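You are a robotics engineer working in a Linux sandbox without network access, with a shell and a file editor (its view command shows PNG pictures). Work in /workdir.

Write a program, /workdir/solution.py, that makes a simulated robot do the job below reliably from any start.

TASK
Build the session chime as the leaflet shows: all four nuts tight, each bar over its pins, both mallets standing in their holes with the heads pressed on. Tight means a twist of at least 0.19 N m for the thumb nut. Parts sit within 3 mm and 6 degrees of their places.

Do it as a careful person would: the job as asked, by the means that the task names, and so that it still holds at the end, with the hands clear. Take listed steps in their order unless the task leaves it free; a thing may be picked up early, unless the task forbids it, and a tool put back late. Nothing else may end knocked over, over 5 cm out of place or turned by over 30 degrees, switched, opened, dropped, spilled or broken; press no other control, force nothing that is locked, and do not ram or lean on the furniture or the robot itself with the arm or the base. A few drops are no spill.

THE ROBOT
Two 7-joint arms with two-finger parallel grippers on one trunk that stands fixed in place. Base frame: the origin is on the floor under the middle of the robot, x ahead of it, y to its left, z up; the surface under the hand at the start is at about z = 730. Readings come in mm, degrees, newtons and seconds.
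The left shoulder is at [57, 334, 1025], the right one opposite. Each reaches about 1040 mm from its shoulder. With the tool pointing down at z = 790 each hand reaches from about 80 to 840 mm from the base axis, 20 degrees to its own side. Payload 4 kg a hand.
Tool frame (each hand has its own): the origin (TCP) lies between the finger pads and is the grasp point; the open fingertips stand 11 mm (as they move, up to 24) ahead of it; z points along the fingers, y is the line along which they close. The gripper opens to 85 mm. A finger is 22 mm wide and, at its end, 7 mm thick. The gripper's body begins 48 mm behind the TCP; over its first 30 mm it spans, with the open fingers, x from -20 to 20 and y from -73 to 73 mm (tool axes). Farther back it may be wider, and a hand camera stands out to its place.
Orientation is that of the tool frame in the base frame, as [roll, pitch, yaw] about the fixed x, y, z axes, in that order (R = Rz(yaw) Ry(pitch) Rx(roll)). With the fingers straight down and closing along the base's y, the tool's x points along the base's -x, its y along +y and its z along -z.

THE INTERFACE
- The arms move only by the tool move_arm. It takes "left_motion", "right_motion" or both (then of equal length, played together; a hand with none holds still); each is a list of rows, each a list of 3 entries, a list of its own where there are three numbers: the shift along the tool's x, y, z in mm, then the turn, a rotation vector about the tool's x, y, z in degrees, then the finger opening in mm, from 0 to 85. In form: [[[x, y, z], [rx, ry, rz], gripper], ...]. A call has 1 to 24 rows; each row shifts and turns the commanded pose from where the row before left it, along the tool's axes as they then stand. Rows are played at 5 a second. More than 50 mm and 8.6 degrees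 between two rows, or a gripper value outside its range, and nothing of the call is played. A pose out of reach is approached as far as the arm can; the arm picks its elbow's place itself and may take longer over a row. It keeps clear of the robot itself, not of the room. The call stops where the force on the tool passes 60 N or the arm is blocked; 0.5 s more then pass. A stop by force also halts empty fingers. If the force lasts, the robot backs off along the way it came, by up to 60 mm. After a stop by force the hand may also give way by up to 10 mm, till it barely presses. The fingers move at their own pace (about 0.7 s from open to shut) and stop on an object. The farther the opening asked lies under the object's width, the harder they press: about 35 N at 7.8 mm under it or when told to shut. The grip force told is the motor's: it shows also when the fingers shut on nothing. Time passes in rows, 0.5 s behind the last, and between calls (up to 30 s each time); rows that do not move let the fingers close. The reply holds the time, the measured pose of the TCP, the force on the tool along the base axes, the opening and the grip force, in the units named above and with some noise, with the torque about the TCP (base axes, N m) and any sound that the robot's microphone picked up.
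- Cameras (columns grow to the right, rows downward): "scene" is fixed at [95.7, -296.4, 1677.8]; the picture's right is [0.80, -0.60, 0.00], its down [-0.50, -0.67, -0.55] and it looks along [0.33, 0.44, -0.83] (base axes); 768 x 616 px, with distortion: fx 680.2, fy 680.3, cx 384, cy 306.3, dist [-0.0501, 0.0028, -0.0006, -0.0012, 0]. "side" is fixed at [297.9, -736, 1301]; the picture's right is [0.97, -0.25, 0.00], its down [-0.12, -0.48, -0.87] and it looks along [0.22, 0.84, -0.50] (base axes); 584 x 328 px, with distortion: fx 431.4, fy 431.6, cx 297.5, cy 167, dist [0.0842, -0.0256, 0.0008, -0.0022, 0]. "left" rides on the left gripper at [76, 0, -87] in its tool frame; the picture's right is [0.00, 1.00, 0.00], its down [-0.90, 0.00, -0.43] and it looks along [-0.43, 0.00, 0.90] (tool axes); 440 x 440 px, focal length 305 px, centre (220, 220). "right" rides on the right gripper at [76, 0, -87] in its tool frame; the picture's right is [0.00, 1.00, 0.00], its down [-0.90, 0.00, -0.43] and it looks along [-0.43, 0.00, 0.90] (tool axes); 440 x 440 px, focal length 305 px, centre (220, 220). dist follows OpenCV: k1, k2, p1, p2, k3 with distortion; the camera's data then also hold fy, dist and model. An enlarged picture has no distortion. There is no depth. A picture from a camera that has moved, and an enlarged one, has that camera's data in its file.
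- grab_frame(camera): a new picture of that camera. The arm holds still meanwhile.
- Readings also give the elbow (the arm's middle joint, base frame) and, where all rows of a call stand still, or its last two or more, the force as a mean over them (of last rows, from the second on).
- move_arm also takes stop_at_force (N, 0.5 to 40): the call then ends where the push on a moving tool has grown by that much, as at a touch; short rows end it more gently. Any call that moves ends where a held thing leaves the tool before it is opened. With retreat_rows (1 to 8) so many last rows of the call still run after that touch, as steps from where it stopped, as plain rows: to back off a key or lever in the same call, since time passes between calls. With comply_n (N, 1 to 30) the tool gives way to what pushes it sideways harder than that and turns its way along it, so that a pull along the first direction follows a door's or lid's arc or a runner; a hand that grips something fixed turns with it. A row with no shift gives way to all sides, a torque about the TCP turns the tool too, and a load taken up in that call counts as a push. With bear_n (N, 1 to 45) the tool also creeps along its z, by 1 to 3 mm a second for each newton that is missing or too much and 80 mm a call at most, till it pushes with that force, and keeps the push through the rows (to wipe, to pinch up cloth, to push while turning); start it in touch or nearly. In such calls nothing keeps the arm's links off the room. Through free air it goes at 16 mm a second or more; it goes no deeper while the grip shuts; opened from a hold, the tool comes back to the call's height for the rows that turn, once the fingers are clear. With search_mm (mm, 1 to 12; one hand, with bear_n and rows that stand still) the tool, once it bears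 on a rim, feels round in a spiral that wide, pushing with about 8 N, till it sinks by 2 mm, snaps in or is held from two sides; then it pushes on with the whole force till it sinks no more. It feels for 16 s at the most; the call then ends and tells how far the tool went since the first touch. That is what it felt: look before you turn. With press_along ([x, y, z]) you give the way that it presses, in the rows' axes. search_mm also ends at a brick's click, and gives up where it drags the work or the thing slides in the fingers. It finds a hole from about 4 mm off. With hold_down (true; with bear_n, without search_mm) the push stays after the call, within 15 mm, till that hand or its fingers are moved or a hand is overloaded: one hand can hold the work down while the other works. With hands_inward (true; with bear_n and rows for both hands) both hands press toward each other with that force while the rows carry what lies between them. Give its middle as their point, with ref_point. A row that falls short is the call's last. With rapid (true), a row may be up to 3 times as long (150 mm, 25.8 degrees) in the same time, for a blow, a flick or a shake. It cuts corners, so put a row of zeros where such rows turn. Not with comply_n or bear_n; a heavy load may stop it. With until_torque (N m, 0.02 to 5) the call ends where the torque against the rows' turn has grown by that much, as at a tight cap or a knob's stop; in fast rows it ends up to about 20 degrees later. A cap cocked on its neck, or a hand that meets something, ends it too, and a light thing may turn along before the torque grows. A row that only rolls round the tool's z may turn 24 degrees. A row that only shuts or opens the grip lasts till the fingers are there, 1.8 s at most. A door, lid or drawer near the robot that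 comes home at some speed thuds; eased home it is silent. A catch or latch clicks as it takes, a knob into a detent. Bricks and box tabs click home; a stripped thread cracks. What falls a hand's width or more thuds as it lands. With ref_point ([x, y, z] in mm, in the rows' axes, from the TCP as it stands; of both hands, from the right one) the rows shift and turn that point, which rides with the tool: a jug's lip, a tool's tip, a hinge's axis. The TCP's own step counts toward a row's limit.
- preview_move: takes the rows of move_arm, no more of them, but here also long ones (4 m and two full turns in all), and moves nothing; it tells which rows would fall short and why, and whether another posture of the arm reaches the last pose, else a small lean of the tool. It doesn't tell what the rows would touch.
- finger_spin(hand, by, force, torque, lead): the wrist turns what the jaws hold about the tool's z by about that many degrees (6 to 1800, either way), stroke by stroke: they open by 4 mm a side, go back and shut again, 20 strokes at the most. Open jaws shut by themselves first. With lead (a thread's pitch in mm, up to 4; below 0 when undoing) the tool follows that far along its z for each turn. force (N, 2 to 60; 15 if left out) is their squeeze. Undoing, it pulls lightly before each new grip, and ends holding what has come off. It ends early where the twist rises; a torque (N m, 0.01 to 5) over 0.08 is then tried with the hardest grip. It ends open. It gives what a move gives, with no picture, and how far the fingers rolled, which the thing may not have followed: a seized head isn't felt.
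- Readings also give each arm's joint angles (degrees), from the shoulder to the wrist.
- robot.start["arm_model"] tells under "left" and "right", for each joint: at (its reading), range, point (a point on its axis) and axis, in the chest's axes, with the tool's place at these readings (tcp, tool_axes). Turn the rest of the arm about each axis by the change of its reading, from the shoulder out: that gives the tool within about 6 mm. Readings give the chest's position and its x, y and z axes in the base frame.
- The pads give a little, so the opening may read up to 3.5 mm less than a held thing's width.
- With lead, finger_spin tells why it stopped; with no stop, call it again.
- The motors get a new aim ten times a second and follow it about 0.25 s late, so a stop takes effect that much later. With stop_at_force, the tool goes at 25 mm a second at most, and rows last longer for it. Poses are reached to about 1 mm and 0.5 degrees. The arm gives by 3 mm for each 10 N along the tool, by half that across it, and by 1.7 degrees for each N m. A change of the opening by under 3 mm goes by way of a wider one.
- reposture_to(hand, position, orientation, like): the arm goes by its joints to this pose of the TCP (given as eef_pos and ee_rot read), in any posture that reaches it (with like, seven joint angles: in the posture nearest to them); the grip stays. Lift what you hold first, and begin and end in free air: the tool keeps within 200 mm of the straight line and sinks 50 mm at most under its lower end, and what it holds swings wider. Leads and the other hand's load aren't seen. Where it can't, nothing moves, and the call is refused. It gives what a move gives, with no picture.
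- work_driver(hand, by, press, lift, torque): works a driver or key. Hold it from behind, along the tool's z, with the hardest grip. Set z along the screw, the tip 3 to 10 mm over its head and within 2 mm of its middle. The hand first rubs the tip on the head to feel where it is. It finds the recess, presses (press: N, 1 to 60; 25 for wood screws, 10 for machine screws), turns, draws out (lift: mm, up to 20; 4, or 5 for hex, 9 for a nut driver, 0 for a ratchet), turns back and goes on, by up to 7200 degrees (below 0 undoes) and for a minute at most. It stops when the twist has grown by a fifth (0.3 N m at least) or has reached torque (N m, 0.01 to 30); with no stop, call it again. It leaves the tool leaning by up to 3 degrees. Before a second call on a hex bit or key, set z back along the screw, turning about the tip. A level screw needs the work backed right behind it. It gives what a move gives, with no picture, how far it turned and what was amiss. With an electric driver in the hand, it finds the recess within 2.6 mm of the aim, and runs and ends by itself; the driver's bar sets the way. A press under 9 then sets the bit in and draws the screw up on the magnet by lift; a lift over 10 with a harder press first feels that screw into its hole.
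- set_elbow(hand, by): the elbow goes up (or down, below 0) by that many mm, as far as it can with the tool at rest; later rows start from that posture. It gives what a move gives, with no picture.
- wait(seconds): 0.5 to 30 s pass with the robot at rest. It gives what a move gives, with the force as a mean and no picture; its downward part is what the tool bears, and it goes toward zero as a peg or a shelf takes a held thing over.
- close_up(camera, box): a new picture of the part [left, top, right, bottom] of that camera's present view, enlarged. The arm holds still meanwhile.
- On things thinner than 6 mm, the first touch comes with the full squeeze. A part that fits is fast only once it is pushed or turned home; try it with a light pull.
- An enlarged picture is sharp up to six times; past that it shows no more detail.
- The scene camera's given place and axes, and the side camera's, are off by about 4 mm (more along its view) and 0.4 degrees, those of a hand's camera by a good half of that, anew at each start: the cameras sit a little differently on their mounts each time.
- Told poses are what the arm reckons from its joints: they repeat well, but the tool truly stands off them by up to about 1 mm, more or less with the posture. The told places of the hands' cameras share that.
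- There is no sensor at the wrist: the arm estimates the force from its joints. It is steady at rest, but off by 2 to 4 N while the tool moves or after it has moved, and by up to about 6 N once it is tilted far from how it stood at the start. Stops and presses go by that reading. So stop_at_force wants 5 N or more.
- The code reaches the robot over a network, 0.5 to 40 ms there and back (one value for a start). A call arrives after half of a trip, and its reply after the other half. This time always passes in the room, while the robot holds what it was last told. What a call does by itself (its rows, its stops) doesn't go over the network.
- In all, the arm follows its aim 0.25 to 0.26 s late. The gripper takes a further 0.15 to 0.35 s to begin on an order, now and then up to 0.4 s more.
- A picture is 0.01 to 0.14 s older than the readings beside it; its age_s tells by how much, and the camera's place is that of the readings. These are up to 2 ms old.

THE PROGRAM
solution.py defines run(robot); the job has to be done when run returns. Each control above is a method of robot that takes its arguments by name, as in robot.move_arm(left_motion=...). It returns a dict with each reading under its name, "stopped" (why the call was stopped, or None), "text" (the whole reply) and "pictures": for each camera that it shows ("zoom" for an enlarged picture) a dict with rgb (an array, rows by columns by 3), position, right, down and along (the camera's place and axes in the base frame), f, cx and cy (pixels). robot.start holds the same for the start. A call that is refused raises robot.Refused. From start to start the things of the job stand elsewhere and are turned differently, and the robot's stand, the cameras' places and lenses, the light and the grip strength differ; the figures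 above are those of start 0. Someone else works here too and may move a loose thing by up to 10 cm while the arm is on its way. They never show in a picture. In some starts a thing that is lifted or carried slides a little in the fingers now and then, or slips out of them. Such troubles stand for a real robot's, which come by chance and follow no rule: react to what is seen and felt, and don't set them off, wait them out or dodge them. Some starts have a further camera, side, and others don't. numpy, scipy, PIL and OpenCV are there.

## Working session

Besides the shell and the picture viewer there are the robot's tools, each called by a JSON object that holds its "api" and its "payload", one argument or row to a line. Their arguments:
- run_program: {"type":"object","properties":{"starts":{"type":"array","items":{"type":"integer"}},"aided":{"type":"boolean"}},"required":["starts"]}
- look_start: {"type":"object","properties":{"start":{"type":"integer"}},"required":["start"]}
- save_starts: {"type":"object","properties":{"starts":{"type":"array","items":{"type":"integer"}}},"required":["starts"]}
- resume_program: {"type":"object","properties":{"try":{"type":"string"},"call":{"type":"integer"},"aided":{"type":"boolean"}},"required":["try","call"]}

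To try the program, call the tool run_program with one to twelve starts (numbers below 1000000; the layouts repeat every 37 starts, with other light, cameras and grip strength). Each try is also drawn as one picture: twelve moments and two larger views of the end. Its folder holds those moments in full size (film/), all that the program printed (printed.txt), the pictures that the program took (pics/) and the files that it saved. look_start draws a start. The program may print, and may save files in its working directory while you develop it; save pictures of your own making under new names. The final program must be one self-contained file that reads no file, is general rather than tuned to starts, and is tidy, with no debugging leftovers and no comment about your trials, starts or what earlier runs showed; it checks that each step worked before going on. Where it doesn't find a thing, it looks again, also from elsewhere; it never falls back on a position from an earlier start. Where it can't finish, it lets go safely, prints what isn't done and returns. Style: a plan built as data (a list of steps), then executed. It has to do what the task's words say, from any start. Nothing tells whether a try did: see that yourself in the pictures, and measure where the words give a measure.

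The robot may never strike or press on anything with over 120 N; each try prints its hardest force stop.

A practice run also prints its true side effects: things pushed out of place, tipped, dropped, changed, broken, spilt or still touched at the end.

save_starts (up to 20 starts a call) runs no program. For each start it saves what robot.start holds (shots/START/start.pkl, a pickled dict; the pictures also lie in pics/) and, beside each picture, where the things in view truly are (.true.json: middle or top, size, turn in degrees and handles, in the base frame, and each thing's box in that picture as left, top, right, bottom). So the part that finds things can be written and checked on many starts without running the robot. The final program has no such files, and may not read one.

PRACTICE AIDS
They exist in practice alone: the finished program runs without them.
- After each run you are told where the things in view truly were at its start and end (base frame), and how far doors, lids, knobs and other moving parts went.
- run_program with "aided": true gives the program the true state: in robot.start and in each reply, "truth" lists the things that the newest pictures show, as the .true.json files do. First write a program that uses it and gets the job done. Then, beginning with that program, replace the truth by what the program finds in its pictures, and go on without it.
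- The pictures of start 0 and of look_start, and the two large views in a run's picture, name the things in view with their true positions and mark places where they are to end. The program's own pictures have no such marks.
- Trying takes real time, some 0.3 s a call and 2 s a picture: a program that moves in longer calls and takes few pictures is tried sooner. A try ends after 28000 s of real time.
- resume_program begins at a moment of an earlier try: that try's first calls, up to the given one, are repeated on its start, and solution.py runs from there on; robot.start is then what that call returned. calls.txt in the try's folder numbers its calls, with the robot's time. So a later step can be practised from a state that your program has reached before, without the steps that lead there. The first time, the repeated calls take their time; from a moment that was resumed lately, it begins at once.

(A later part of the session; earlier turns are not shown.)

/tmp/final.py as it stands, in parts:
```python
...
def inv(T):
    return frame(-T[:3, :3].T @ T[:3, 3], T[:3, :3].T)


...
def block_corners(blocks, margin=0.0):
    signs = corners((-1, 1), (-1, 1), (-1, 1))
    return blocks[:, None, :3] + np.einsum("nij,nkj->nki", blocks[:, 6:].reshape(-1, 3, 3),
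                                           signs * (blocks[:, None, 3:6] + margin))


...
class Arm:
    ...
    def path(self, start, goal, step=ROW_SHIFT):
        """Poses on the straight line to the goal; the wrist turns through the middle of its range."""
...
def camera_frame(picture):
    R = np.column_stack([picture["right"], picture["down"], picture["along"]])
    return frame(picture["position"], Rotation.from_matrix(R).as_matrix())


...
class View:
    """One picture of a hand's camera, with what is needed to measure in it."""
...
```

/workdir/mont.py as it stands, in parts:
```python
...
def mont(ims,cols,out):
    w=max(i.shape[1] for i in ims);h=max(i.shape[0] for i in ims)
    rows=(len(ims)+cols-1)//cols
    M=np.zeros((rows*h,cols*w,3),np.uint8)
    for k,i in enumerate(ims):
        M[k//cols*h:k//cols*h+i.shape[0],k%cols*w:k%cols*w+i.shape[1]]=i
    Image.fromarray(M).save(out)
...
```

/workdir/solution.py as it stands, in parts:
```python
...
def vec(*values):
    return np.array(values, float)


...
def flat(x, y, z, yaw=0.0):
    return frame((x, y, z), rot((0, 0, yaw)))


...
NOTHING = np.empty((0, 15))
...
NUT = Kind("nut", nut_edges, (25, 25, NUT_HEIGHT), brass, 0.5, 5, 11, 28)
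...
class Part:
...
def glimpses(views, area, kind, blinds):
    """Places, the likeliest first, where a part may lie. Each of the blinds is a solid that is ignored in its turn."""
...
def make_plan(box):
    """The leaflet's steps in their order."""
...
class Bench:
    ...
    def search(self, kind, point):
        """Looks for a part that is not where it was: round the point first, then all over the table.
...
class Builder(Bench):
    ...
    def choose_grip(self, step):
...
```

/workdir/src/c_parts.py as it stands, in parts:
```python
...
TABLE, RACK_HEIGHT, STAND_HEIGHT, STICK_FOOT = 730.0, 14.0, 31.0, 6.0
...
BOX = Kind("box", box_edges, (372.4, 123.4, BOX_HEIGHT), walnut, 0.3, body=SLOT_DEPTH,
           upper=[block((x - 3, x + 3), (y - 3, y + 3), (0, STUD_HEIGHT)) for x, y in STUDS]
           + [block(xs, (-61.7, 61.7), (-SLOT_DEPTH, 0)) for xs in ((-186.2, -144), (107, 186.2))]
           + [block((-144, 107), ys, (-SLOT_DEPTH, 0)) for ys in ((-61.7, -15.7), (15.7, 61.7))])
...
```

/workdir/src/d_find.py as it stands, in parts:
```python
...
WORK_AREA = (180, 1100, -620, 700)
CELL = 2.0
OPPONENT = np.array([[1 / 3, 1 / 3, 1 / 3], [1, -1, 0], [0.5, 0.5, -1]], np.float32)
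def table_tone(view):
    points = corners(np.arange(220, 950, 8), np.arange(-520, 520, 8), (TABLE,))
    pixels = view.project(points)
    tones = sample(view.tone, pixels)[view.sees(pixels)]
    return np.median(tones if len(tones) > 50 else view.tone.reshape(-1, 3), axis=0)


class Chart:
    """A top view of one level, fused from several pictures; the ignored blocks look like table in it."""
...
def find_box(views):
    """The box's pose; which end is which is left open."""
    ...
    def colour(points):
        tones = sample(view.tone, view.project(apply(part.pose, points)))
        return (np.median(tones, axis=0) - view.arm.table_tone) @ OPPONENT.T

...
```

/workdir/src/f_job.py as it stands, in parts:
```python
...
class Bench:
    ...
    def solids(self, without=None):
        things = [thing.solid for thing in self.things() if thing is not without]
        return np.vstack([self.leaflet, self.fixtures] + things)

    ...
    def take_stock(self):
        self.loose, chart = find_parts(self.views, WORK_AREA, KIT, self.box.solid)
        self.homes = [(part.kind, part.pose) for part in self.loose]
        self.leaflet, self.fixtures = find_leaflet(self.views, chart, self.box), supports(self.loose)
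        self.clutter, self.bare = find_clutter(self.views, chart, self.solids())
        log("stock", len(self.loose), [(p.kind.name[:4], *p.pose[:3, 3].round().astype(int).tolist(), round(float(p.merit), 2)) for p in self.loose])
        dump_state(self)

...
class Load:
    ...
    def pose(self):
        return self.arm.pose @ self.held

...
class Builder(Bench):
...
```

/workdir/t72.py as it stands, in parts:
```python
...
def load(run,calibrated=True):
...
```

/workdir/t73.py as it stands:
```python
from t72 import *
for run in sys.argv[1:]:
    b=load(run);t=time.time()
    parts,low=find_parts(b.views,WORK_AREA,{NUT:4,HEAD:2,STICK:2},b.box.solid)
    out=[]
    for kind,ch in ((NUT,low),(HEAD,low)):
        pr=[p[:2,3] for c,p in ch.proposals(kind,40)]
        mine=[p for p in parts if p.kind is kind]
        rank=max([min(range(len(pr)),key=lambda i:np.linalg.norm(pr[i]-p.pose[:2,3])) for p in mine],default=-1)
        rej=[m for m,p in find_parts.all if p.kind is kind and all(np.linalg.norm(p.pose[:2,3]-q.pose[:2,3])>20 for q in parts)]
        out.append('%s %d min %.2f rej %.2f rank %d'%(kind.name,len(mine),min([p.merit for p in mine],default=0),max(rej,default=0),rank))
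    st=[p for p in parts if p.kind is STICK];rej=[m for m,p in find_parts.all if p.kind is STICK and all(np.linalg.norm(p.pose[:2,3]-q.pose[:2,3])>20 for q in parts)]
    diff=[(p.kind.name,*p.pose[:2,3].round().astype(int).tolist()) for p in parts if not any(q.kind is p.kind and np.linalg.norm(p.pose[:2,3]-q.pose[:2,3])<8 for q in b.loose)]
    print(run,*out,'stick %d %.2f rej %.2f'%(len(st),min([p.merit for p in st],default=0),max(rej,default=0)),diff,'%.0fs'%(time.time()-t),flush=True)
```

View /workdir/runs/030_start77/film.png

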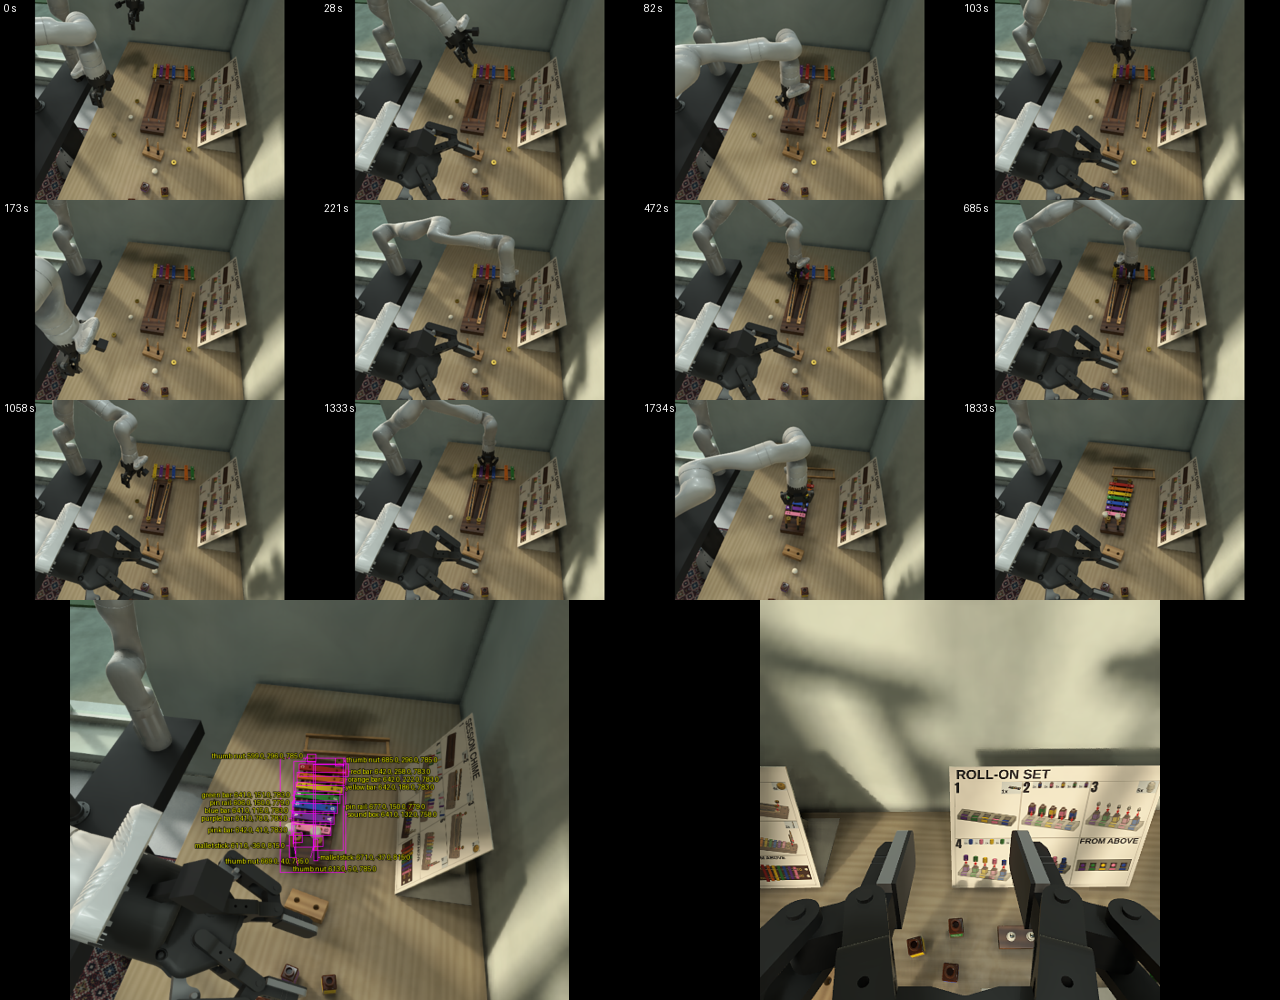

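```bash
cd /workdir && rm -rf src_v10 && cp -r src src_v10 && OMP_NUM_THREADS=1 python3 t73.py 024_start50 030_start80 && cat > t75.py <<'E'
from t72 import *
b=load('030_start80');part=Part(NUT,flat(582.7,-226.3,745),True)
b.look_round=lambda *a,**k:[];b.suspects=lambda *a:[];b.examine=lambda *a:(part,0.95)
b.loose=[p for p in b.loose if p.kind is not NUT];n=len(b.clutter);b.search(NUT,vec(583,-226,730));print(n,len(b.clutter))
print(b.choose_grip(make_plan(b.box.pose)[5]).tool.round(2))
b.clutter=NOTHING;b.search(NUT,vec(583,-226,730));print(b.clutter.shape)
print(len(glimpses(b.views[:3],(300,820,-400,120),NUT,[NOTHING,b.box.solid])))
E
python3 t75.py && ./fin && python3 unused.py solution.py; awk 'length>120' solution.py; grep -n -E "log\(|dump|trace\(|# dev|merit =" solution.py; tail -16 solution.py; md5sum solution.py
```

```text
024_start50 nut 4 min 0.69 rej 0.26 rank 4 head 2 min 0.44 rej 0.31 rank 5 stick 2 0.62 rej 0.29 [('nut', 506, -253)] 4s
030_start80 nut 4 min 0.74 rej 0.27 rank 5 head 2 min 0.52 rej 0.39 rank 2 stick 2 0.56 rej 0.30 [('nut', 582, -228)] 4s
145 143
[[ 9.8000e-01  2.0000e-01  0.0000e+00  5.8270e+02]
 [ 2.0000e-01 -9.8000e-01  0.0000e+00 -2.2630e+02]
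 [ 0.0000e+00  0.0000e+00 -1.0000e+00  7.5761e+02]
 [ 0.0000e+00  0.0000e+00  0.0000e+00  1.0000e+00]]
(0, 15)
12
2414 lines
unused local leaflet_edges _eye
unused local pad_edges _eye
unused def run
undefined set()
433:        self.tone = np.log(self.rgb.astype(np.float32) + 14)
691:    merit = np.sqrt(middle) * (middle >= left) * (middle > right) * np.exp(-(steps[1:-1] / reach) ** 2)
1391:    likeness = sum(math.exp(-(np.linalg.norm(off[:3, 3]) / 100) ** 2 - (3 - np.trace(off[:3, :3])) / 0.12)
        views = []
        with contextlib.suppress(Trouble):
            views = self.find_box_again(self.nearest_arm(self.box.middle))
        return [step for step in plan if step.kind in BARS and not self.seated(step.title, views)]


def run(robot):
    builder = Builder(robot)
    if builder.get_ready():
        plan = make_plan(builder.box.pose)
        undone = builder.work_through(plan) or builder.work_through(builder.review(plan))
        undone += [f"{title} may not be tight" for title, tight in builder.tight.items() if not tight]
        print("Not done: " + ", ".join(undone) if undone else "The chime is built.")
    else:
        print("Not done: the whole chime, as its box was not found.")
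    builder.withdraw()
ef88f37f63ef5a5b6f3fce8536fd979b  solution.py
```

{"api": "run_program", "payload": {
  "starts": [20,21,22,23,24,25,26,27,28,29]
}}

```text
start 20: the program ran to its end; ended at 1535 s after 459 calls; force stops 0; side effects: none; picture: runs/031_start20/film.png
truly, at the start (base frame, mm): sound box middle [565.0, 23.0, 758.0], turned -89.0 degrees; pin rail middle [664.0, 41.0, 743.0], turned -91.0 degrees; pin rail middle [730.0, 50.0, 743.0], turned -84.0 degrees; red bar middle [480.0, 350.0, 747.0], turned 18.0 degrees; orange bar middle [600.0, 388.0, 747.0], turned 18.0 degrees; yellow bar middle [400.0, 324.0, 747.0], turned 18.0 degrees; green bar middle [640.0, 401.0, 747.0], turned 18.0 degrees; blue bar middle [520.0, 362.0, 747.0], turned 18.0 degrees; purple bar middle [440.0, 337.0, 747.0], turned 18.0 degrees; pink bar middle [795.0, 267.0, 733.0], turned -72.0 degrees; mallet stick middle [655.0, -248.0, 809.0], turned 73.0 degrees; mallet stick middle [702.0, -263.0, 809.0], turned 73.0 degrees; thumb nut middle [743.0, -340.0, 737.0], turned -131.0 degrees; thumb nut middle [358.0, -143.0, 737.0], turned -127.0 degrees; thumb nut middle [706.0, -174.0, 737.0], turned -140.0 degrees; thumb nut middle [442.0, -311.0, 737.0], turned -92.0 degrees
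truly, at the end (base frame, mm): sound box middle [565.0, 22.0, 758.0], turned -89.0 degrees; pin rail middle [529.0, 40.0, 779.0], turned 94.0 degrees; pin rail middle [600.0, 41.0, 779.0], turned -92.0 degrees; red bar middle [563.0, 150.0, 783.0], turned 91.0 degrees; orange bar middle [564.0, 113.0, 783.0], turned 91.0 degrees; yellow bar middle [563.0, 78.0, 783.0], turned 91.0 degrees; green bar middle [565.0, 41.0, 783.0], turned 91.0 degrees; blue bar middle [565.0, 5.0, 783.0], turned 91.0 degrees; purple bar middle [566.0, -31.0, 783.0], turned 91.0 degrees; pink bar middle [567.0, -67.0, 783.0], turned -89.0 degrees; mallet stick middle [598.0, -146.0, 815.0], turned 111.0 degrees; mallet stick middle [538.0, -147.0, 815.0], turned 113.0 degrees; thumb nut middle [539.0, -105.0, 785.0], turned -128.0 degrees; thumb nut middle [605.0, 187.0, 785.0], turned -150.0 degrees; thumb nut middle [518.0, 186.0, 785.0], turned -84.0 degrees; thumb nut middle [595.0, -104.0, 785.0], turned -56.0 degrees
rail 2: the rail is not where it was
The chime is built.

start 21: the program ran to its end; ended at 1467 s after 427 calls; force stops 0; side effects: none; picture: runs/031_start21/film.png
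truly, at the start (base frame, mm): sound box middle [544.0, -31.0, 758.0], turned -89.0 degrees; pin rail middle [661.0, -36.0, 743.0], turned -92.0 degrees; pin rail middle [717.0, -30.0, 743.0], turned -89.0 degrees; red bar middle [585.0, 324.0, 747.0], turned -18.0 degrees; orange bar middle [704.0, 284.0, 747.0], turned -18.0 degrees; yellow bar middle [505.0, 350.0, 747.0], turned -18.0 degrees; green bar middle [744.0, 271.0, 747.0], turned -18.0 degrees; blue bar middle [625.0, 310.0, 747.0], turned -18.0 degrees; purple bar middle [545.0, 337.0, 747.0], turned -18.0 degrees; pink bar middle [351.0, -67.0, 733.0], turned 155.0 degrees; mallet stick middle [645.0, -265.0, 809.0], turned 90.0 degrees; mallet stick middle [695.0, -265.0, 809.0], turned 90.0 degrees; thumb nut middle [429.0, -34.0, 737.0], turned 127.0 degrees; thumb nut middle [556.0, -321.0, 737.0], turned -20.0 degrees; thumb nut middle [438.0, -312.0, 737.0], turned 38.0 degrees; thumb nut middle [751.0, -327.0, 737.0], turned 43.0 degrees
truly, at the end (base frame, mm): sound box middle [544.0, -31.0, 758.0], turned -89.0 degrees; pin rail middle [579.0, -11.0, 779.0], turned -92.0 degrees; pin rail middle [508.0, -13.0, 779.0], turned -86.0 degrees; red bar middle [542.0, 96.0, 783.0], turned -89.0 degrees; orange bar middle [542.0, 60.0, 783.0], turned -89.0 degrees; yellow bar middle [543.0, 23.0, 783.0], turned -89.0 degrees; green bar middle [544.0, -12.0, 783.0], turned -89.0 degrees; blue bar middle [545.0, -48.0, 783.0], turned -89.0 degrees; purple bar middle [545.0, -84.0, 783.0], turned -89.0 degrees; pink bar middle [546.0, -120.0, 783.0], turned 91.0 degrees; mallet stick middle [577.0, -199.0, 815.0], turned 145.0 degrees; mallet stick middle [516.0, -200.0, 815.0], turned 55.0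 degrees; thumb nut middle [584.0, 134.0, 785.0], turned 92.0 degrees; thumb nut middle [574.0, -157.0, 785.0], turned 16.0 degrees; thumb nut middle [497.0, 133.0, 785.0], turned 91.0 degrees; thumb nut middle [518.0, -158.0, 785.0], turned 35.0 degrees
thumb nut 4: the box is not where it was
The chime is built.

start 22: the program ran to its end; ended at 4446 s after 1623 calls; force stops 0; side effects: none; picture: runs/031_start22/film.png
truly, at the start (base frame, mm): sound box middle [457.0, 35.0, 758.0], turned 62.0 degrees; pin rail middle [691.0, 64.0, 743.0], turned -86.0 degrees; pin rail middle [762.0, 86.0, 743.0], turned -88.0 degrees; red bar middle [504.0, 402.0, 747.0], turned -25.0 degrees; orange bar middle [618.0, 349.0, 747.0], turned -25.0 degrees; yellow bar middle [428.0, 437.0, 747.0], turned -25.0 degrees; green bar middle [657.0, 332.0, 747.0], turned -25.0 degrees; blue bar middle [542.0, 384.0, 747.0], turned -25.0 degrees; purple bar middle [466.0, 419.0, 747.0], turned -25.0 degrees; pink bar middle [794.0, 327.0, 733.0], turned -104.0 degrees; mallet stick middle [665.0, -147.0, 809.0], turned 83.0 degrees; mallet stick middle [715.0, -154.0, 809.0], turned 83.0 degrees; thumb nut middle [558.0, -383.0, 737.0], turned 50.0 degrees; thumb nut middle [494.0, -269.0, 737.0], turned 81.0 degrees; thumb nut middle [776.0, -245.0, 737.0], turned 45.0 degrees; thumb nut middle [682.0, -243.0, 737.0], turned -144.0 degrees
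truly, at the end (base frame, mm): sound box middle [456.0, 36.0, 758.0], turned 62.0 degrees; pin rail middle [417.0, 37.0, 779.0], turned -121.0 degrees; pin rail middle [480.0, 4.0, 779.0], turned -115.0 degrees; red bar middle [504.0, 402.0, 747.0], turned -25.0 degrees; orange bar middle [618.0, 349.0, 747.0], turned -25.0 degrees; yellow bar middle [428.0, 437.0, 747.0], turned -25.0 degrees; green bar middle [657.0, 332.0, 747.0], turned -25.0 degrees; blue bar middle [542.0, 384.0, 747.0], turned -25.0 degrees; purple bar middle [466.0, 419.0, 747.0], turned -25.0 degrees; pink bar middle [794.0, 327.0, 733.0], turned -104.0 degrees; mallet stick middle [665.0, -147.0, 809.0], turned 83.0 degrees; mallet stick middle [715.0, -154.0, 809.0], turned 83.0 degrees; thumb nut middle [558.0, -383.0, 737.0], turned 50.0 degrees; thumb nut middle [491.0, 162.0, 785.0], turned 70.0 degrees; thumb nut middle [341.0, -88.0, 785.0], turned 122.0 degrees; thumb nut middle [540.0, 136.0, 785.0], turned -143.0 degrees
thumb nut 4: no nut can be reached
thumb nut 4: no nut can be reached
thumb nut 4: no nut can be reached
thumb nut 4: no nut can be reached
thumb nut 4: the nut is not where it was
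thumb nut 4: a nut was not found
thumb nut 4: a nut was not found
thumb nut 4: no nut can be reached
thumb nut 4: a nut was not found
thumb nut 4: no nut can be reached
thumb nut 4: the nut is not where it was
thumb nut 4: a nut was not found
thumb nut 4: a nut was not found
thumb nut 4: a nut was not found
thumb nut 4: a nut was not found
thumb nut 4: no nut can be reached
Not done: thumb nut 4, red bar, orange bar, yellow bar, green bar, blue bar, purple bar, pink bar, mallet stick 1, mallet stick 2, mallet head 1, mallet head 2

start 23: the program ran to its end; ended at 1841 s after 502 calls; force stops 0; side effects: none; picture: runs/031_start23/film.png
truly, at the start (base frame, mm): sound box middle [462.0, -108.0, 758.0], turned -180.0 degrees; pin rail middle [708.0, -57.0, 743.0], turned -97.0 degrees; pin rail middle [768.0, -73.0, 743.0], turned -88.0 degrees; red bar middle [538.0, 277.0, 747.0], turned -12.0 degrees; orange bar middle [661.0, 251.0, 747.0], turned -12.0 degrees; yellow bar middle [456.0, 295.0, 747.0], turned -12.0 degrees; green bar middle [702.0, 242.0, 747.0], turned -12.0 degrees; blue bar middle [579.0, 268.0, 747.0], turned -12.0 degrees; purple bar middle [497.0, 286.0, 747.0], turned -12.0 degrees; pink bar middle [478.0, 66.0, 733.0], turned -144.0 degrees; mallet stick middle [658.0, -287.0, 809.0], turned 89.0 degrees; mallet stick middle [708.0, -288.0, 809.0], turned 89.0 degrees; thumb nut middle [582.0, -338.0, 737.0], turned -43.0 degrees; thumb nut middle [427.0, -303.0, 737.0], turned 138.0 degrees; thumb nut middle [538.0, -394.0, 737.0], turned -174.0 degrees; thumb nut middle [520.0, -222.0, 737.0], turned -8.0 degrees
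truly, at the end (base frame, mm): sound box middle [462.0, -109.0, 758.0], turned -179.0 degrees; pin rail middle [481.0, -144.0, 779.0], turned 178.0 degrees; pin rail middle [479.0, -73.0, 779.0], turned -176.0 degrees; red bar middle [589.0, -108.0, 783.0], turned -179.0 degrees; orange bar middle [552.0, -108.0, 783.0], turned -179.0 degrees; yellow bar middle [517.0, -108.0, 783.0], turned -179.0 degrees; green bar middle [480.0, -109.0, 783.0], turned -180.0 degrees; blue bar middle [445.0, -108.0, 783.0], turned -179.0 degrees; purple bar middle [408.0, -109.0, 783.0], turned -179.0 degrees; pink bar middle [372.0, -110.0, 783.0], turned -180.0 degrees; mallet stick middle [293.0, -80.0, 815.0], turned 159.0 degrees; mallet stick middle [294.0, -140.0, 815.0], turned 170.0 degrees; thumb nut middle [335.0, -138.0, 785.0], turned 15.0 degrees; thumb nut middle [334.0, -82.0, 785.0], turned 156.0 degrees; thumb nut middle [626.0, -150.0, 785.0], turned 170.0 degrees; thumb nut middle [625.0, -63.0, 785.0], turned -57.0 degrees
mallet head 2: the part has slid too far in the fingers
mallet head 2: the part has slid too far in the fingers
The chime is built.

start 24: the program ran to its end; ended at 1525 s after 475 calls; force stops 0; side effects: none; picture: runs/031_start24/film.png
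truly, at the start (base frame, mm): sound box middle [469.0, 55.0, 758.0], turned -172.0 degrees; pin rail middle [701.0, -24.0, 743.0], turned 87.0 degrees; pin rail middle [758.0, -26.0, 743.0], turned -87.0 degrees; red bar middle [574.0, 302.0, 747.0], turned -27.0 degrees; orange bar middle [686.0, 245.0, 747.0], turned -27.0 degrees; yellow bar middle [499.0, 340.0, 747.0], turned -27.0 degrees; green bar middle [724.0, 226.0, 747.0], turned -27.0 degrees; blue bar middle [612.0, 283.0, 747.0], turned -27.0 degrees; purple bar middle [537.0, 321.0, 747.0], turned -27.0 degrees; pink bar middle [649.0, 264.0, 747.0], turned -27.0 degrees; mallet stick middle [745.0, -286.0, 809.0], turned 107.0 degrees; mallet stick middle [793.0, -271.0, 809.0], turned 107.0 degrees; thumb nut middle [842.0, -345.0, 737.0], turned -178.0 degrees; thumb nut middle [486.0, -149.0, 737.0], turned -94.0 degrees; thumb nut middle [622.0, -189.0, 737.0], turned -48.0 degrees; thumb nut middle [558.0, -298.0, 737.0], turned 95.0 degrees
truly, at the end (base frame, mm): sound box middle [468.0, 54.0, 758.0], turned -172.0 degrees; pin rail middle [491.0, 22.0, 779.0], turned 5.0 degrees; pin rail middle [480.0, 92.0, 779.0], turned -168.0 degrees; red bar middle [593.0, 73.0, 783.0], turned -172.0 degrees; orange bar middle [558.0, 67.0, 783.0], turned -172.0 degrees; yellow bar middle [522.0, 62.0, 783.0], turned -172.0 degrees; green bar middle [486.0, 57.0, 783.0], turned -172.0 degrees; blue bar middle [451.0, 52.0, 783.0], turned -172.0 degrees; purple bar middle [415.0, 46.0, 783.0], turned -172.0 degrees; pink bar middle [379.0, 42.0, 783.0], turned -172.0 degrees; mallet stick middle [296.0, 60.0, 815.0], turned 156.0 degrees; mallet stick middle [305.0, 0.0, 815.0], turned 155.0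 degrees; thumb nut middle [346.0, 9.0, 785.0], turned -114.0 degrees; thumb nut middle [624.0, 121.0, 785.0], turned -127.0 degrees; thumb nut middle [338.0, 64.0, 785.0], turned 17.0 degrees; thumb nut middle [636.0, 35.0, 785.0], turned 64.0 degrees
The chime is built.

start 25: the program ran to its end; ended at 1432 s after 432 calls; force stops 0; side effects: none; picture: runs/031_start25/film.png
truly, at the start (base frame, mm): sound box middle [436.0, -22.0, 758.0], turned 48.0 degrees; pin rail middle [653.0, 2.0, 743.0], turned -89.0 degrees; pin rail middle [715.0, -15.0, 743.0], turned -86.0 degrees; red bar middle [481.0, 288.0, 747.0], turned 13.0 degrees; orange bar middle [604.0, 316.0, 747.0], turned 13.0 degrees; yellow bar middle [399.0, 270.0, 747.0], turned 13.0 degrees; green bar middle [645.0, 325.0, 747.0], turned 13.0 degrees; blue bar middle [522.0, 298.0, 747.0], turned 13.0 degrees; purple bar middle [440.0, 279.0, 747.0], turned 13.0 degrees; pink bar middle [806.0, 314.0, 733.0], turned 32.0 degrees; mallet stick middle [670.0, -280.0, 809.0], turned 55.0 degrees; mallet stick middle [711.0, -309.0, 809.0], turned 55.0 degrees; thumb nut middle [477.0, -259.0, 737.0], turned 155.0 degrees; thumb nut middle [431.0, -403.0, 737.0], turned 66.0 degrees; thumb nut middle [738.0, -435.0, 737.0], turned -91.0 degrees; thumb nut middle [422.0, -245.0, 737.0], turned 79.0 degrees
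truly, at the end (base frame, mm): sound box middle [435.0, -22.0, 758.0], turned 48.0 degrees; pin rail middle [396.0, -13.0, 779.0], turned -136.0 degrees; pin rail middle [448.0, -60.0, 779.0], turned -130.0 degrees; red bar middle [349.0, -116.0, 783.0], turned 48.0 degrees; orange bar middle [373.0, -89.0, 783.0], turned 47.0 degrees; yellow bar middle [397.0, -63.0, 783.0], turned 48.0 degrees; green bar middle [423.0, -37.0, 783.0], turned 48.0 degrees; blue bar middle [446.0, -9.0, 783.0], turned 47.0 degrees; purple bar middle [471.0, 16.0, 783.0], turned 48.0 degrees; pink bar middle [495.0, 43.0, 783.0], turned 48.0 degrees; mallet stick middle [527.0, 122.0, 815.0], turned 98.0 degrees; mallet stick middle [570.0, 82.0, 815.0], turned 101.0 degrees; thumb nut middle [541.0, 53.0, 785.0], turned 142.0 degrees; thumb nut middle [292.0, -114.0, 785.0], turned 57.0 degrees; thumb nut middle [356.0, -173.0, 785.0], turned -57.0 degrees; thumb nut middle [500.0, 90.0, 785.0], turned 92.0 degrees
The chime is built.

start 26: the program ran to its end; ended at 5619 s after 1773 calls; force stops 0; side effects: none; picture: runs/031_start26/film.png
truly, at the start (base frame, mm): sound box middle [546.0, -73.0, 758.0], turned -88.0 degrees; pin rail middle [646.0, -141.0, 743.0], turned -88.0 degrees; pin rail middle [735.0, -104.0, 743.0], turned -94.0 degrees; red bar middle [621.0, 217.0, 747.0], turned 11.0 degrees; orange bar middle [744.0, 240.0, 747.0], turned 11.0 degrees; yellow bar middle [538.0, 201.0, 747.0], turned 11.0 degrees; green bar middle [786.0, 248.0, 747.0], turned 11.0 degrees; blue bar middle [662.0, 225.0, 747.0], turned 11.0 degrees; purple bar middle [579.0, 209.0, 747.0], turned 11.0 degrees; pink bar middle [391.0, 100.0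, 733.0], turned -23.0 degrees; mallet stick middle [574.0, -365.0, 809.0], turned 93.0 degrees; mallet stick middle [624.0, -362.0, 809.0], turned 93.0 degrees; thumb nut middle [414.0, -93.0, 737.0], turned -31.0 degrees; thumb nut middle [730.0, -307.0, 737.0], turned 175.0 degrees; thumb nut middle [494.0, -357.0, 737.0], turned -177.0 degrees; thumb nut middle [363.0, -384.0, 737.0], turned -105.0 degrees
truly, at the end (base frame, mm): sound box middle [546.0, -73.0, 758.0], turned -88.0 degrees; pin rail middle [581.0, -53.0, 779.0], turned -91.0 degrees; pin rail middle [510.0, -55.0, 779.0], turned 95.0 degrees; red bar middle [541.0, 55.0, 783.0], turned -88.0 degrees; orange bar middle [543.0, 19.0, 783.0], turned -88.0 degrees; yellow bar middle [545.0, -17.0, 783.0], turned -88.0 degrees; green bar middle [545.0, -54.0, 783.0], turned 93.0 degrees; blue bar middle [548.0, -89.0, 783.0], turned -88.0 degrees; purple bar middle [549.0, -127.0, 783.0], turned 92.0 degrees; pink bar middle [550.0, -163.0, 783.0], turned -88.0 degrees; mallet stick middle [582.0, -240.0, 815.0], turned 128.0 degrees; mallet stick middle [522.0, -243.0, 815.0], turned 113.0 degrees; thumb nut middle [584.0, 93.0, 785.0], turned -2.0 degrees; thumb nut middle [579.0, -199.0, 785.0], turned -162.0 degrees; thumb nut middle [497.0, 89.0, 785.0], turned -178.0 degrees; thumb nut middle [523.0, -201.0, 785.0], turned -132.0 degrees
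rail 1: the part slipped out
rail 1: the right arm was stopped (stopped in row 1 (right hand): the held thing left the tool; the commanded pose is now the measured one)
red bar: the left arm was stopped (stopped in row 8 (left hand): the held thing left the tool; the commanded pose is now the measured one)
mallet head 2: a head was not found
mallet head 2: a head was not found
mallet head 2: no head can be reached
mallet head 2: a head was not found
mallet head 2: the head had to be pulled into reach
mallet head 2: a head was not found
mallet head 2: the head had to be pulled into reach
mallet head 2: no head can be reached
mallet head 2: no head can be reached
mallet head 2: a head was not found
mallet head 2: a head was not found
mallet head 2: a head was not found
mallet head 2: a head was not found
mallet head 2: the head had to be pulled into reach
mallet head 2: a head was not found
mallet head 2: a head was not found
Not done: mallet head 2

start 27: the program ran to its end; ended at 1735 s after 531 calls; force stops 0; side effects: none; picture: runs/031_start27/film.png
truly, at the start (base frame, mm): sound box middle [618.0, 16.0, 758.0], turned -92.0 degrees; pin rail middle [754.0, 5.0, 743.0], turned -86.0 degrees; pin rail middle [839.0, 113.0, 743.0], turned -87.0 degrees; red bar middle [597.0, 321.0, 747.0], turned -4.0 degrees; orange bar middle [723.0, 313.0, 747.0], turned -4.0 degrees; yellow bar middle [513.0, 327.0, 747.0], turned -4.0 degrees; green bar middle [765.0, 310.0, 747.0], turned -4.0 degrees; blue bar middle [639.0, 319.0, 747.0], turned -4.0 degrees; purple bar middle [555.0, 324.0, 747.0], turned -4.0 degrees; pink bar middle [681.0, 316.0, 747.0], turned -4.0 degrees; mallet stick middle [723.0, -232.0, 809.0], turned 84.0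 degrees; mallet stick middle [773.0, -237.0, 809.0], turned 84.0 degrees; thumb nut middle [472.0, -128.0, 737.0], turned 154.0 degrees; thumb nut middle [479.0, 38.0, 737.0], turned 85.0 degrees; thumb nut middle [615.0, -213.0, 737.0], turned -83.0 degrees; thumb nut middle [633.0, -332.0, 737.0], turned -47.0 degrees
truly, at the end (base frame, mm): sound box middle [617.0, 16.0, 758.0], turned -92.0 degrees; pin rail middle [653.0, 33.0, 779.0], turned -96.0 degrees; pin rail middle [582.0, 37.0, 779.0], turned -89.0 degrees; red bar middle [623.0, 144.0, 783.0], turned -93.0 degrees; orange bar middle [621.0, 106.0, 783.0], turned -93.0 degrees; yellow bar middle [620.0, 71.0, 783.0], turned -93.0 degrees; green bar middle [617.0, 34.0, 783.0], turned -93.0 degrees; blue bar middle [616.0, -1.0, 783.0], turned -93.0 degrees; purple bar middle [615.0, -37.0, 783.0], turned -93.0 degrees; pink bar middle [613.0, -73.0, 783.0], turned -92.0 degrees; mallet stick middle [579.0, -151.0, 815.0], turned 58.0 degrees; mallet stick middle [639.0, -153.0, 815.0], turned 83.0 degrees; thumb nut middle [580.0, 182.0, 785.0], turned -151.0 degrees; thumb nut middle [639.0, -112.0, 785.0], turned -38.0 degrees; thumb nut middle [667.0, 179.0, 785.0], turned -50.0 degrees; thumb nut middle [584.0, -110.0, 785.0], turned -25.0 degrees
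thumb nut 1: the part slipped out
thumb nut 1: the left arm was stopped (stopped in row 2 (left hand): the held thing left the tool; the commanded pose is now the measured one)
The chime is built.

start 28: the program ran to its end; ended at 2263 s after 653 calls; force stops 0; side effects: none; picture: runs/031_start28/film.png
truly, at the start (base frame, mm): sound box middle [585.0, 28.0, 758.0], turned -94.0 degrees; pin rail middle [708.0, -8.0, 743.0], turned -90.0 degrees; pin rail middle [785.0, -5.0, 743.0], turned -88.0 degrees; red bar middle [587.0, 327.0, 747.0], turned -5.0 degrees; orange bar middle [713.0, 316.0, 747.0], turned -5.0 degrees; yellow bar middle [504.0, 334.0, 747.0], turned -5.0 degrees; green bar middle [755.0, 313.0, 747.0], turned -5.0 degrees; blue bar middle [629.0, 323.0, 747.0], turned -5.0 degrees; purple bar middle [545.0, 330.0, 747.0], turned -5.0 degrees; pink bar middle [671.0, 320.0, 747.0], turned -5.0 degrees; mallet stick middle [717.0, -257.0, 809.0], turned 103.0 degrees; mallet stick middle [765.0, -245.0, 809.0], turned 103.0 degrees; thumb nut middle [627.0, -241.0, 737.0], turned 89.0 degrees; thumb nut middle [570.0, -266.0, 737.0], turned -61.0 degrees; thumb nut middle [495.0, -269.0, 737.0], turned -27.0 degrees; thumb nut middle [439.0, -331.0, 737.0], turned 145.0 degrees
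truly, at the end (base frame, mm): sound box middle [585.0, 29.0, 758.0], turned -94.0 degrees; pin rail middle [622.0, 45.0, 779.0], turned -97.0 degrees; pin rail middle [551.0, 50.0, 779.0], turned 89.0 degrees; red bar middle [596.0, 156.0, 783.0], turned 86.0 degrees; orange bar middle [593.0, 120.0, 783.0], turned -94.0 degrees; yellow bar middle [590.0, 83.0, 783.0], turned -94.0 degrees; green bar middle [587.0, 48.0, 783.0], turned -94.0 degrees; blue bar middle [585.0, 11.0, 783.0], turned -94.0 degrees; purple bar middle [582.0, -24.0, 783.0], turned -94.0 degrees; pink bar middle [579.0, -60.0, 783.0], turned -95.0 degrees; mallet stick middle [542.0, -137.0, 815.0], turned 153.0 degrees; mallet stick middle [603.0, -142.0, 815.0], turned 152.0 degrees; thumb nut middle [554.0, 196.0, 785.0], turned 168.0 degrees; thumb nut middle [603.0, -100.0, 785.0], turned 76.0 degrees; thumb nut middle [641.0, 189.0, 785.0], turned 80.0 degrees; thumb nut middle [548.0, -96.0, 785.0], turned 125.0 degrees
thumb nut 2: the left arm was stopped (stopped in row 7 (left hand): the held thing left the tool; the commanded pose is now the measured one)
thumb nut 4: the left arm was stopped (stopped in row 2 (left hand): the held thing left the tool; the commanded pose is now the measured one)
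The chime is built.

start 29: the program ran to its end; ended at 1916 s after 611 calls; force stops 0; side effects: none; picture: runs/031_start29/film.png
truly, at the start (base frame, mm): sound box middle [645.0, 76.0, 758.0], turned -92.0 degrees; pin rail middle [766.0, 78.0, 743.0], turned -94.0 degrees; pin rail middle [825.0, 87.0, 743.0], turned -91.0 degrees; red bar middle [653.0, 379.0, 747.0], turned -7.0 degrees; orange bar middle [778.0, 364.0, 747.0], turned -7.0 degrees; yellow bar middle [570.0, 389.0, 747.0], turned -7.0 degrees; green bar middle [820.0, 359.0, 747.0], turned -7.0 degrees; blue bar middle [695.0, 374.0, 747.0], turned -7.0 degrees; purple bar middle [612.0, 384.0, 747.0], turned -7.0 degrees; pink bar middle [737.0, 369.0, 747.0], turned -7.0 degrees; mallet stick middle [701.0, -162.0, 809.0], turned 90.0 degrees; mallet stick middle [751.0, -161.0, 809.0], turned 90.0 degrees; thumb nut middle [379.0, -82.0, 737.0], turned 51.0 degrees; thumb nut middle [911.0, -331.0, 737.0], turned 70.0 degrees; thumb nut middle [613.0, -199.0, 737.0], turned -169.0 degrees; thumb nut middle [739.0, -250.0, 737.0], turned 27.0 degrees
truly, at the end (base frame, mm): sound box middle [645.0, 77.0, 758.0], turned -92.0 degrees; pin rail middle [682.0, 95.0, 779.0], turned -95.0 degrees; pin rail middle [611.0, 97.0, 779.0], turned 91.0 degrees; red bar middle [651.0, 204.0, 783.0], turned -92.0 degrees; orange bar middle [649.0, 168.0, 783.0], turned -92.0 degrees; yellow bar middle [648.0, 132.0, 783.0], turned -92.0 degrees; green bar middle [647.0, 96.0, 783.0], turned 88.0 degrees; blue bar middle [646.0, 59.0, 783.0], turned 88.0 degrees; purple bar middle [645.0, 25.0, 783.0], turned -92.0 degrees; pink bar middle [643.0, -13.0, 783.0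], turned -92.0 degrees; mallet stick middle [610.0, -91.0, 815.0], turned 73.0 degrees; mallet stick middle [670.0, -93.0, 815.0], turned 103.0 degrees; thumb nut middle [607.0, 242.0, 785.0], turned 66.0 degrees; thumb nut middle [669.0, -51.0, 785.0], turned 109.0 degrees; thumb nut middle [694.0, 240.0, 785.0], turned 169.0 degrees; thumb nut middle [614.0, -50.0, 785.0], turned -18.0 degrees
rail 1: the rail is not where it was
thumb nut 4: the part slipped out
thumb nut 4: the right arm was stopped (stopped in row 1 (right hand): the held thing left the tool; the commanded pose is now the measured one)
thumb nut 4: the box is not where it was
green bar: the left arm was stopped (stopped in row 7 (left hand): the held thing left the tool; the commanded pose is now the measured one)
green bar: the part has slid too far in the fingers
The chime is built.
```

```bash
cd /workdir; ls runs/031_start22/pics | grep png | head -30 | tr '\n' ' '; cat > t76.py <<'E'
from t19 import *
import json
from PIL import Image
def pic(p):
    j=json.load(open(p[:-4]+'.json'));j['rgb']=np.array(Image.open(p).convert('RGB'));return j
def fresh(run,extra=0):
    b=Builder(types.SimpleNamespace(start=pickle.load(open('/workdir/shots/0/start.pkl','rb'))))
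    fs=sorted(glob.glob(f'/workdir/runs/{run}/pics/*.png'),key=lambda f:int(os.path.basename(f).split('_')[0]))
    fs=[f for f in fs if f.endswith(('left.png','right.png'))]
    vs=[]
    for f in fs[:10]:
        a=b.arms[f.endswith('right.png')];j=pic(f);a.pose=camera_frame(j)@inv(a.told_mount);a.width=85;vs.append(View(j,a))
    for v in vs[:2]: v.arm.table_tone=table_tone(v)
    b.views=vs
    for a in b.arms: a.pose=a.aim=a.ready
    b.box=Part(BOX,find_box(vs)[0]);b.take_stock()
    return b
def draw(b,k=1.5):
    ch=Chart(b.views,WORK_AREA,TABLE+15)
    m=cv2.resize(np.clip((ch.colour@np.linalg.inv(OPPONENT).T)*110+128,0,255).astype('u1'),None,fx=k,fy=k)
    for blocks,c in ((b.clutter,(255,0,0)),(b.solids(),(0,255,0))):
        for p in block_corners(blocks):
            h=cv2.convexHull(np.round((p[:,:2]-ch.origin)/CELL*k).astype('i4'));cv2.polylines(m,[h],True,c,1)
    return m[::-1]
if __name__=='__main__':
    ims=[]
    for run in sys.argv[1:]:
        b=fresh(run);ims.append(draw(b,2)[700:])
        print([(p.kind.name,*p.pose[:2,3].round().astype(int).tolist(),round(float(p.merit),2)) for p in b.loose if p.kind.round])
    mont(ims,2,'/workdir/v/a.png')
E
python3 t76.py 031_start22 031_start26
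```

```text
000_left.png 000_right.png 000_scene.png 000_side.png 009_left.png 011_left.png 014_left.png 016_left.png 023_right.png 026_right.png 028_right.png 031_right.png 034_zoom.png 038_zoom.png 042_zoom.png 046_zoom.png 047_zoom.png 057_zoom.png 061_zoom.png 063_zoom.png 067_zoom.png 068_zoom.png 071_left.png 073_left.png 076_left.png 081_left.png 083_left.png 094_left.png 096_left.png 098_left.png [('nut', 495, -272, 0.69), ('nut', 559, -387, 0.67), ('nut', 778, -248, 0.66), ('head', 594, -224, 0.64), ('nut', 683, -246, 0.62), ('stick', 666, -145, 0.55), ('stick', 715, -155, 0.53), ('head', 801, -303, 0.48)]
[('nut', 732, -307, 0.76), ('nut', 495, -357, 0.71), ('nut', 364, -384, 0.68), ('stick', 627, -362, 0.67), ('nut', 415, -93, 0.63), ('stick', 577, -365, 0.58), ('head', 396, -181, 0.47)]
```

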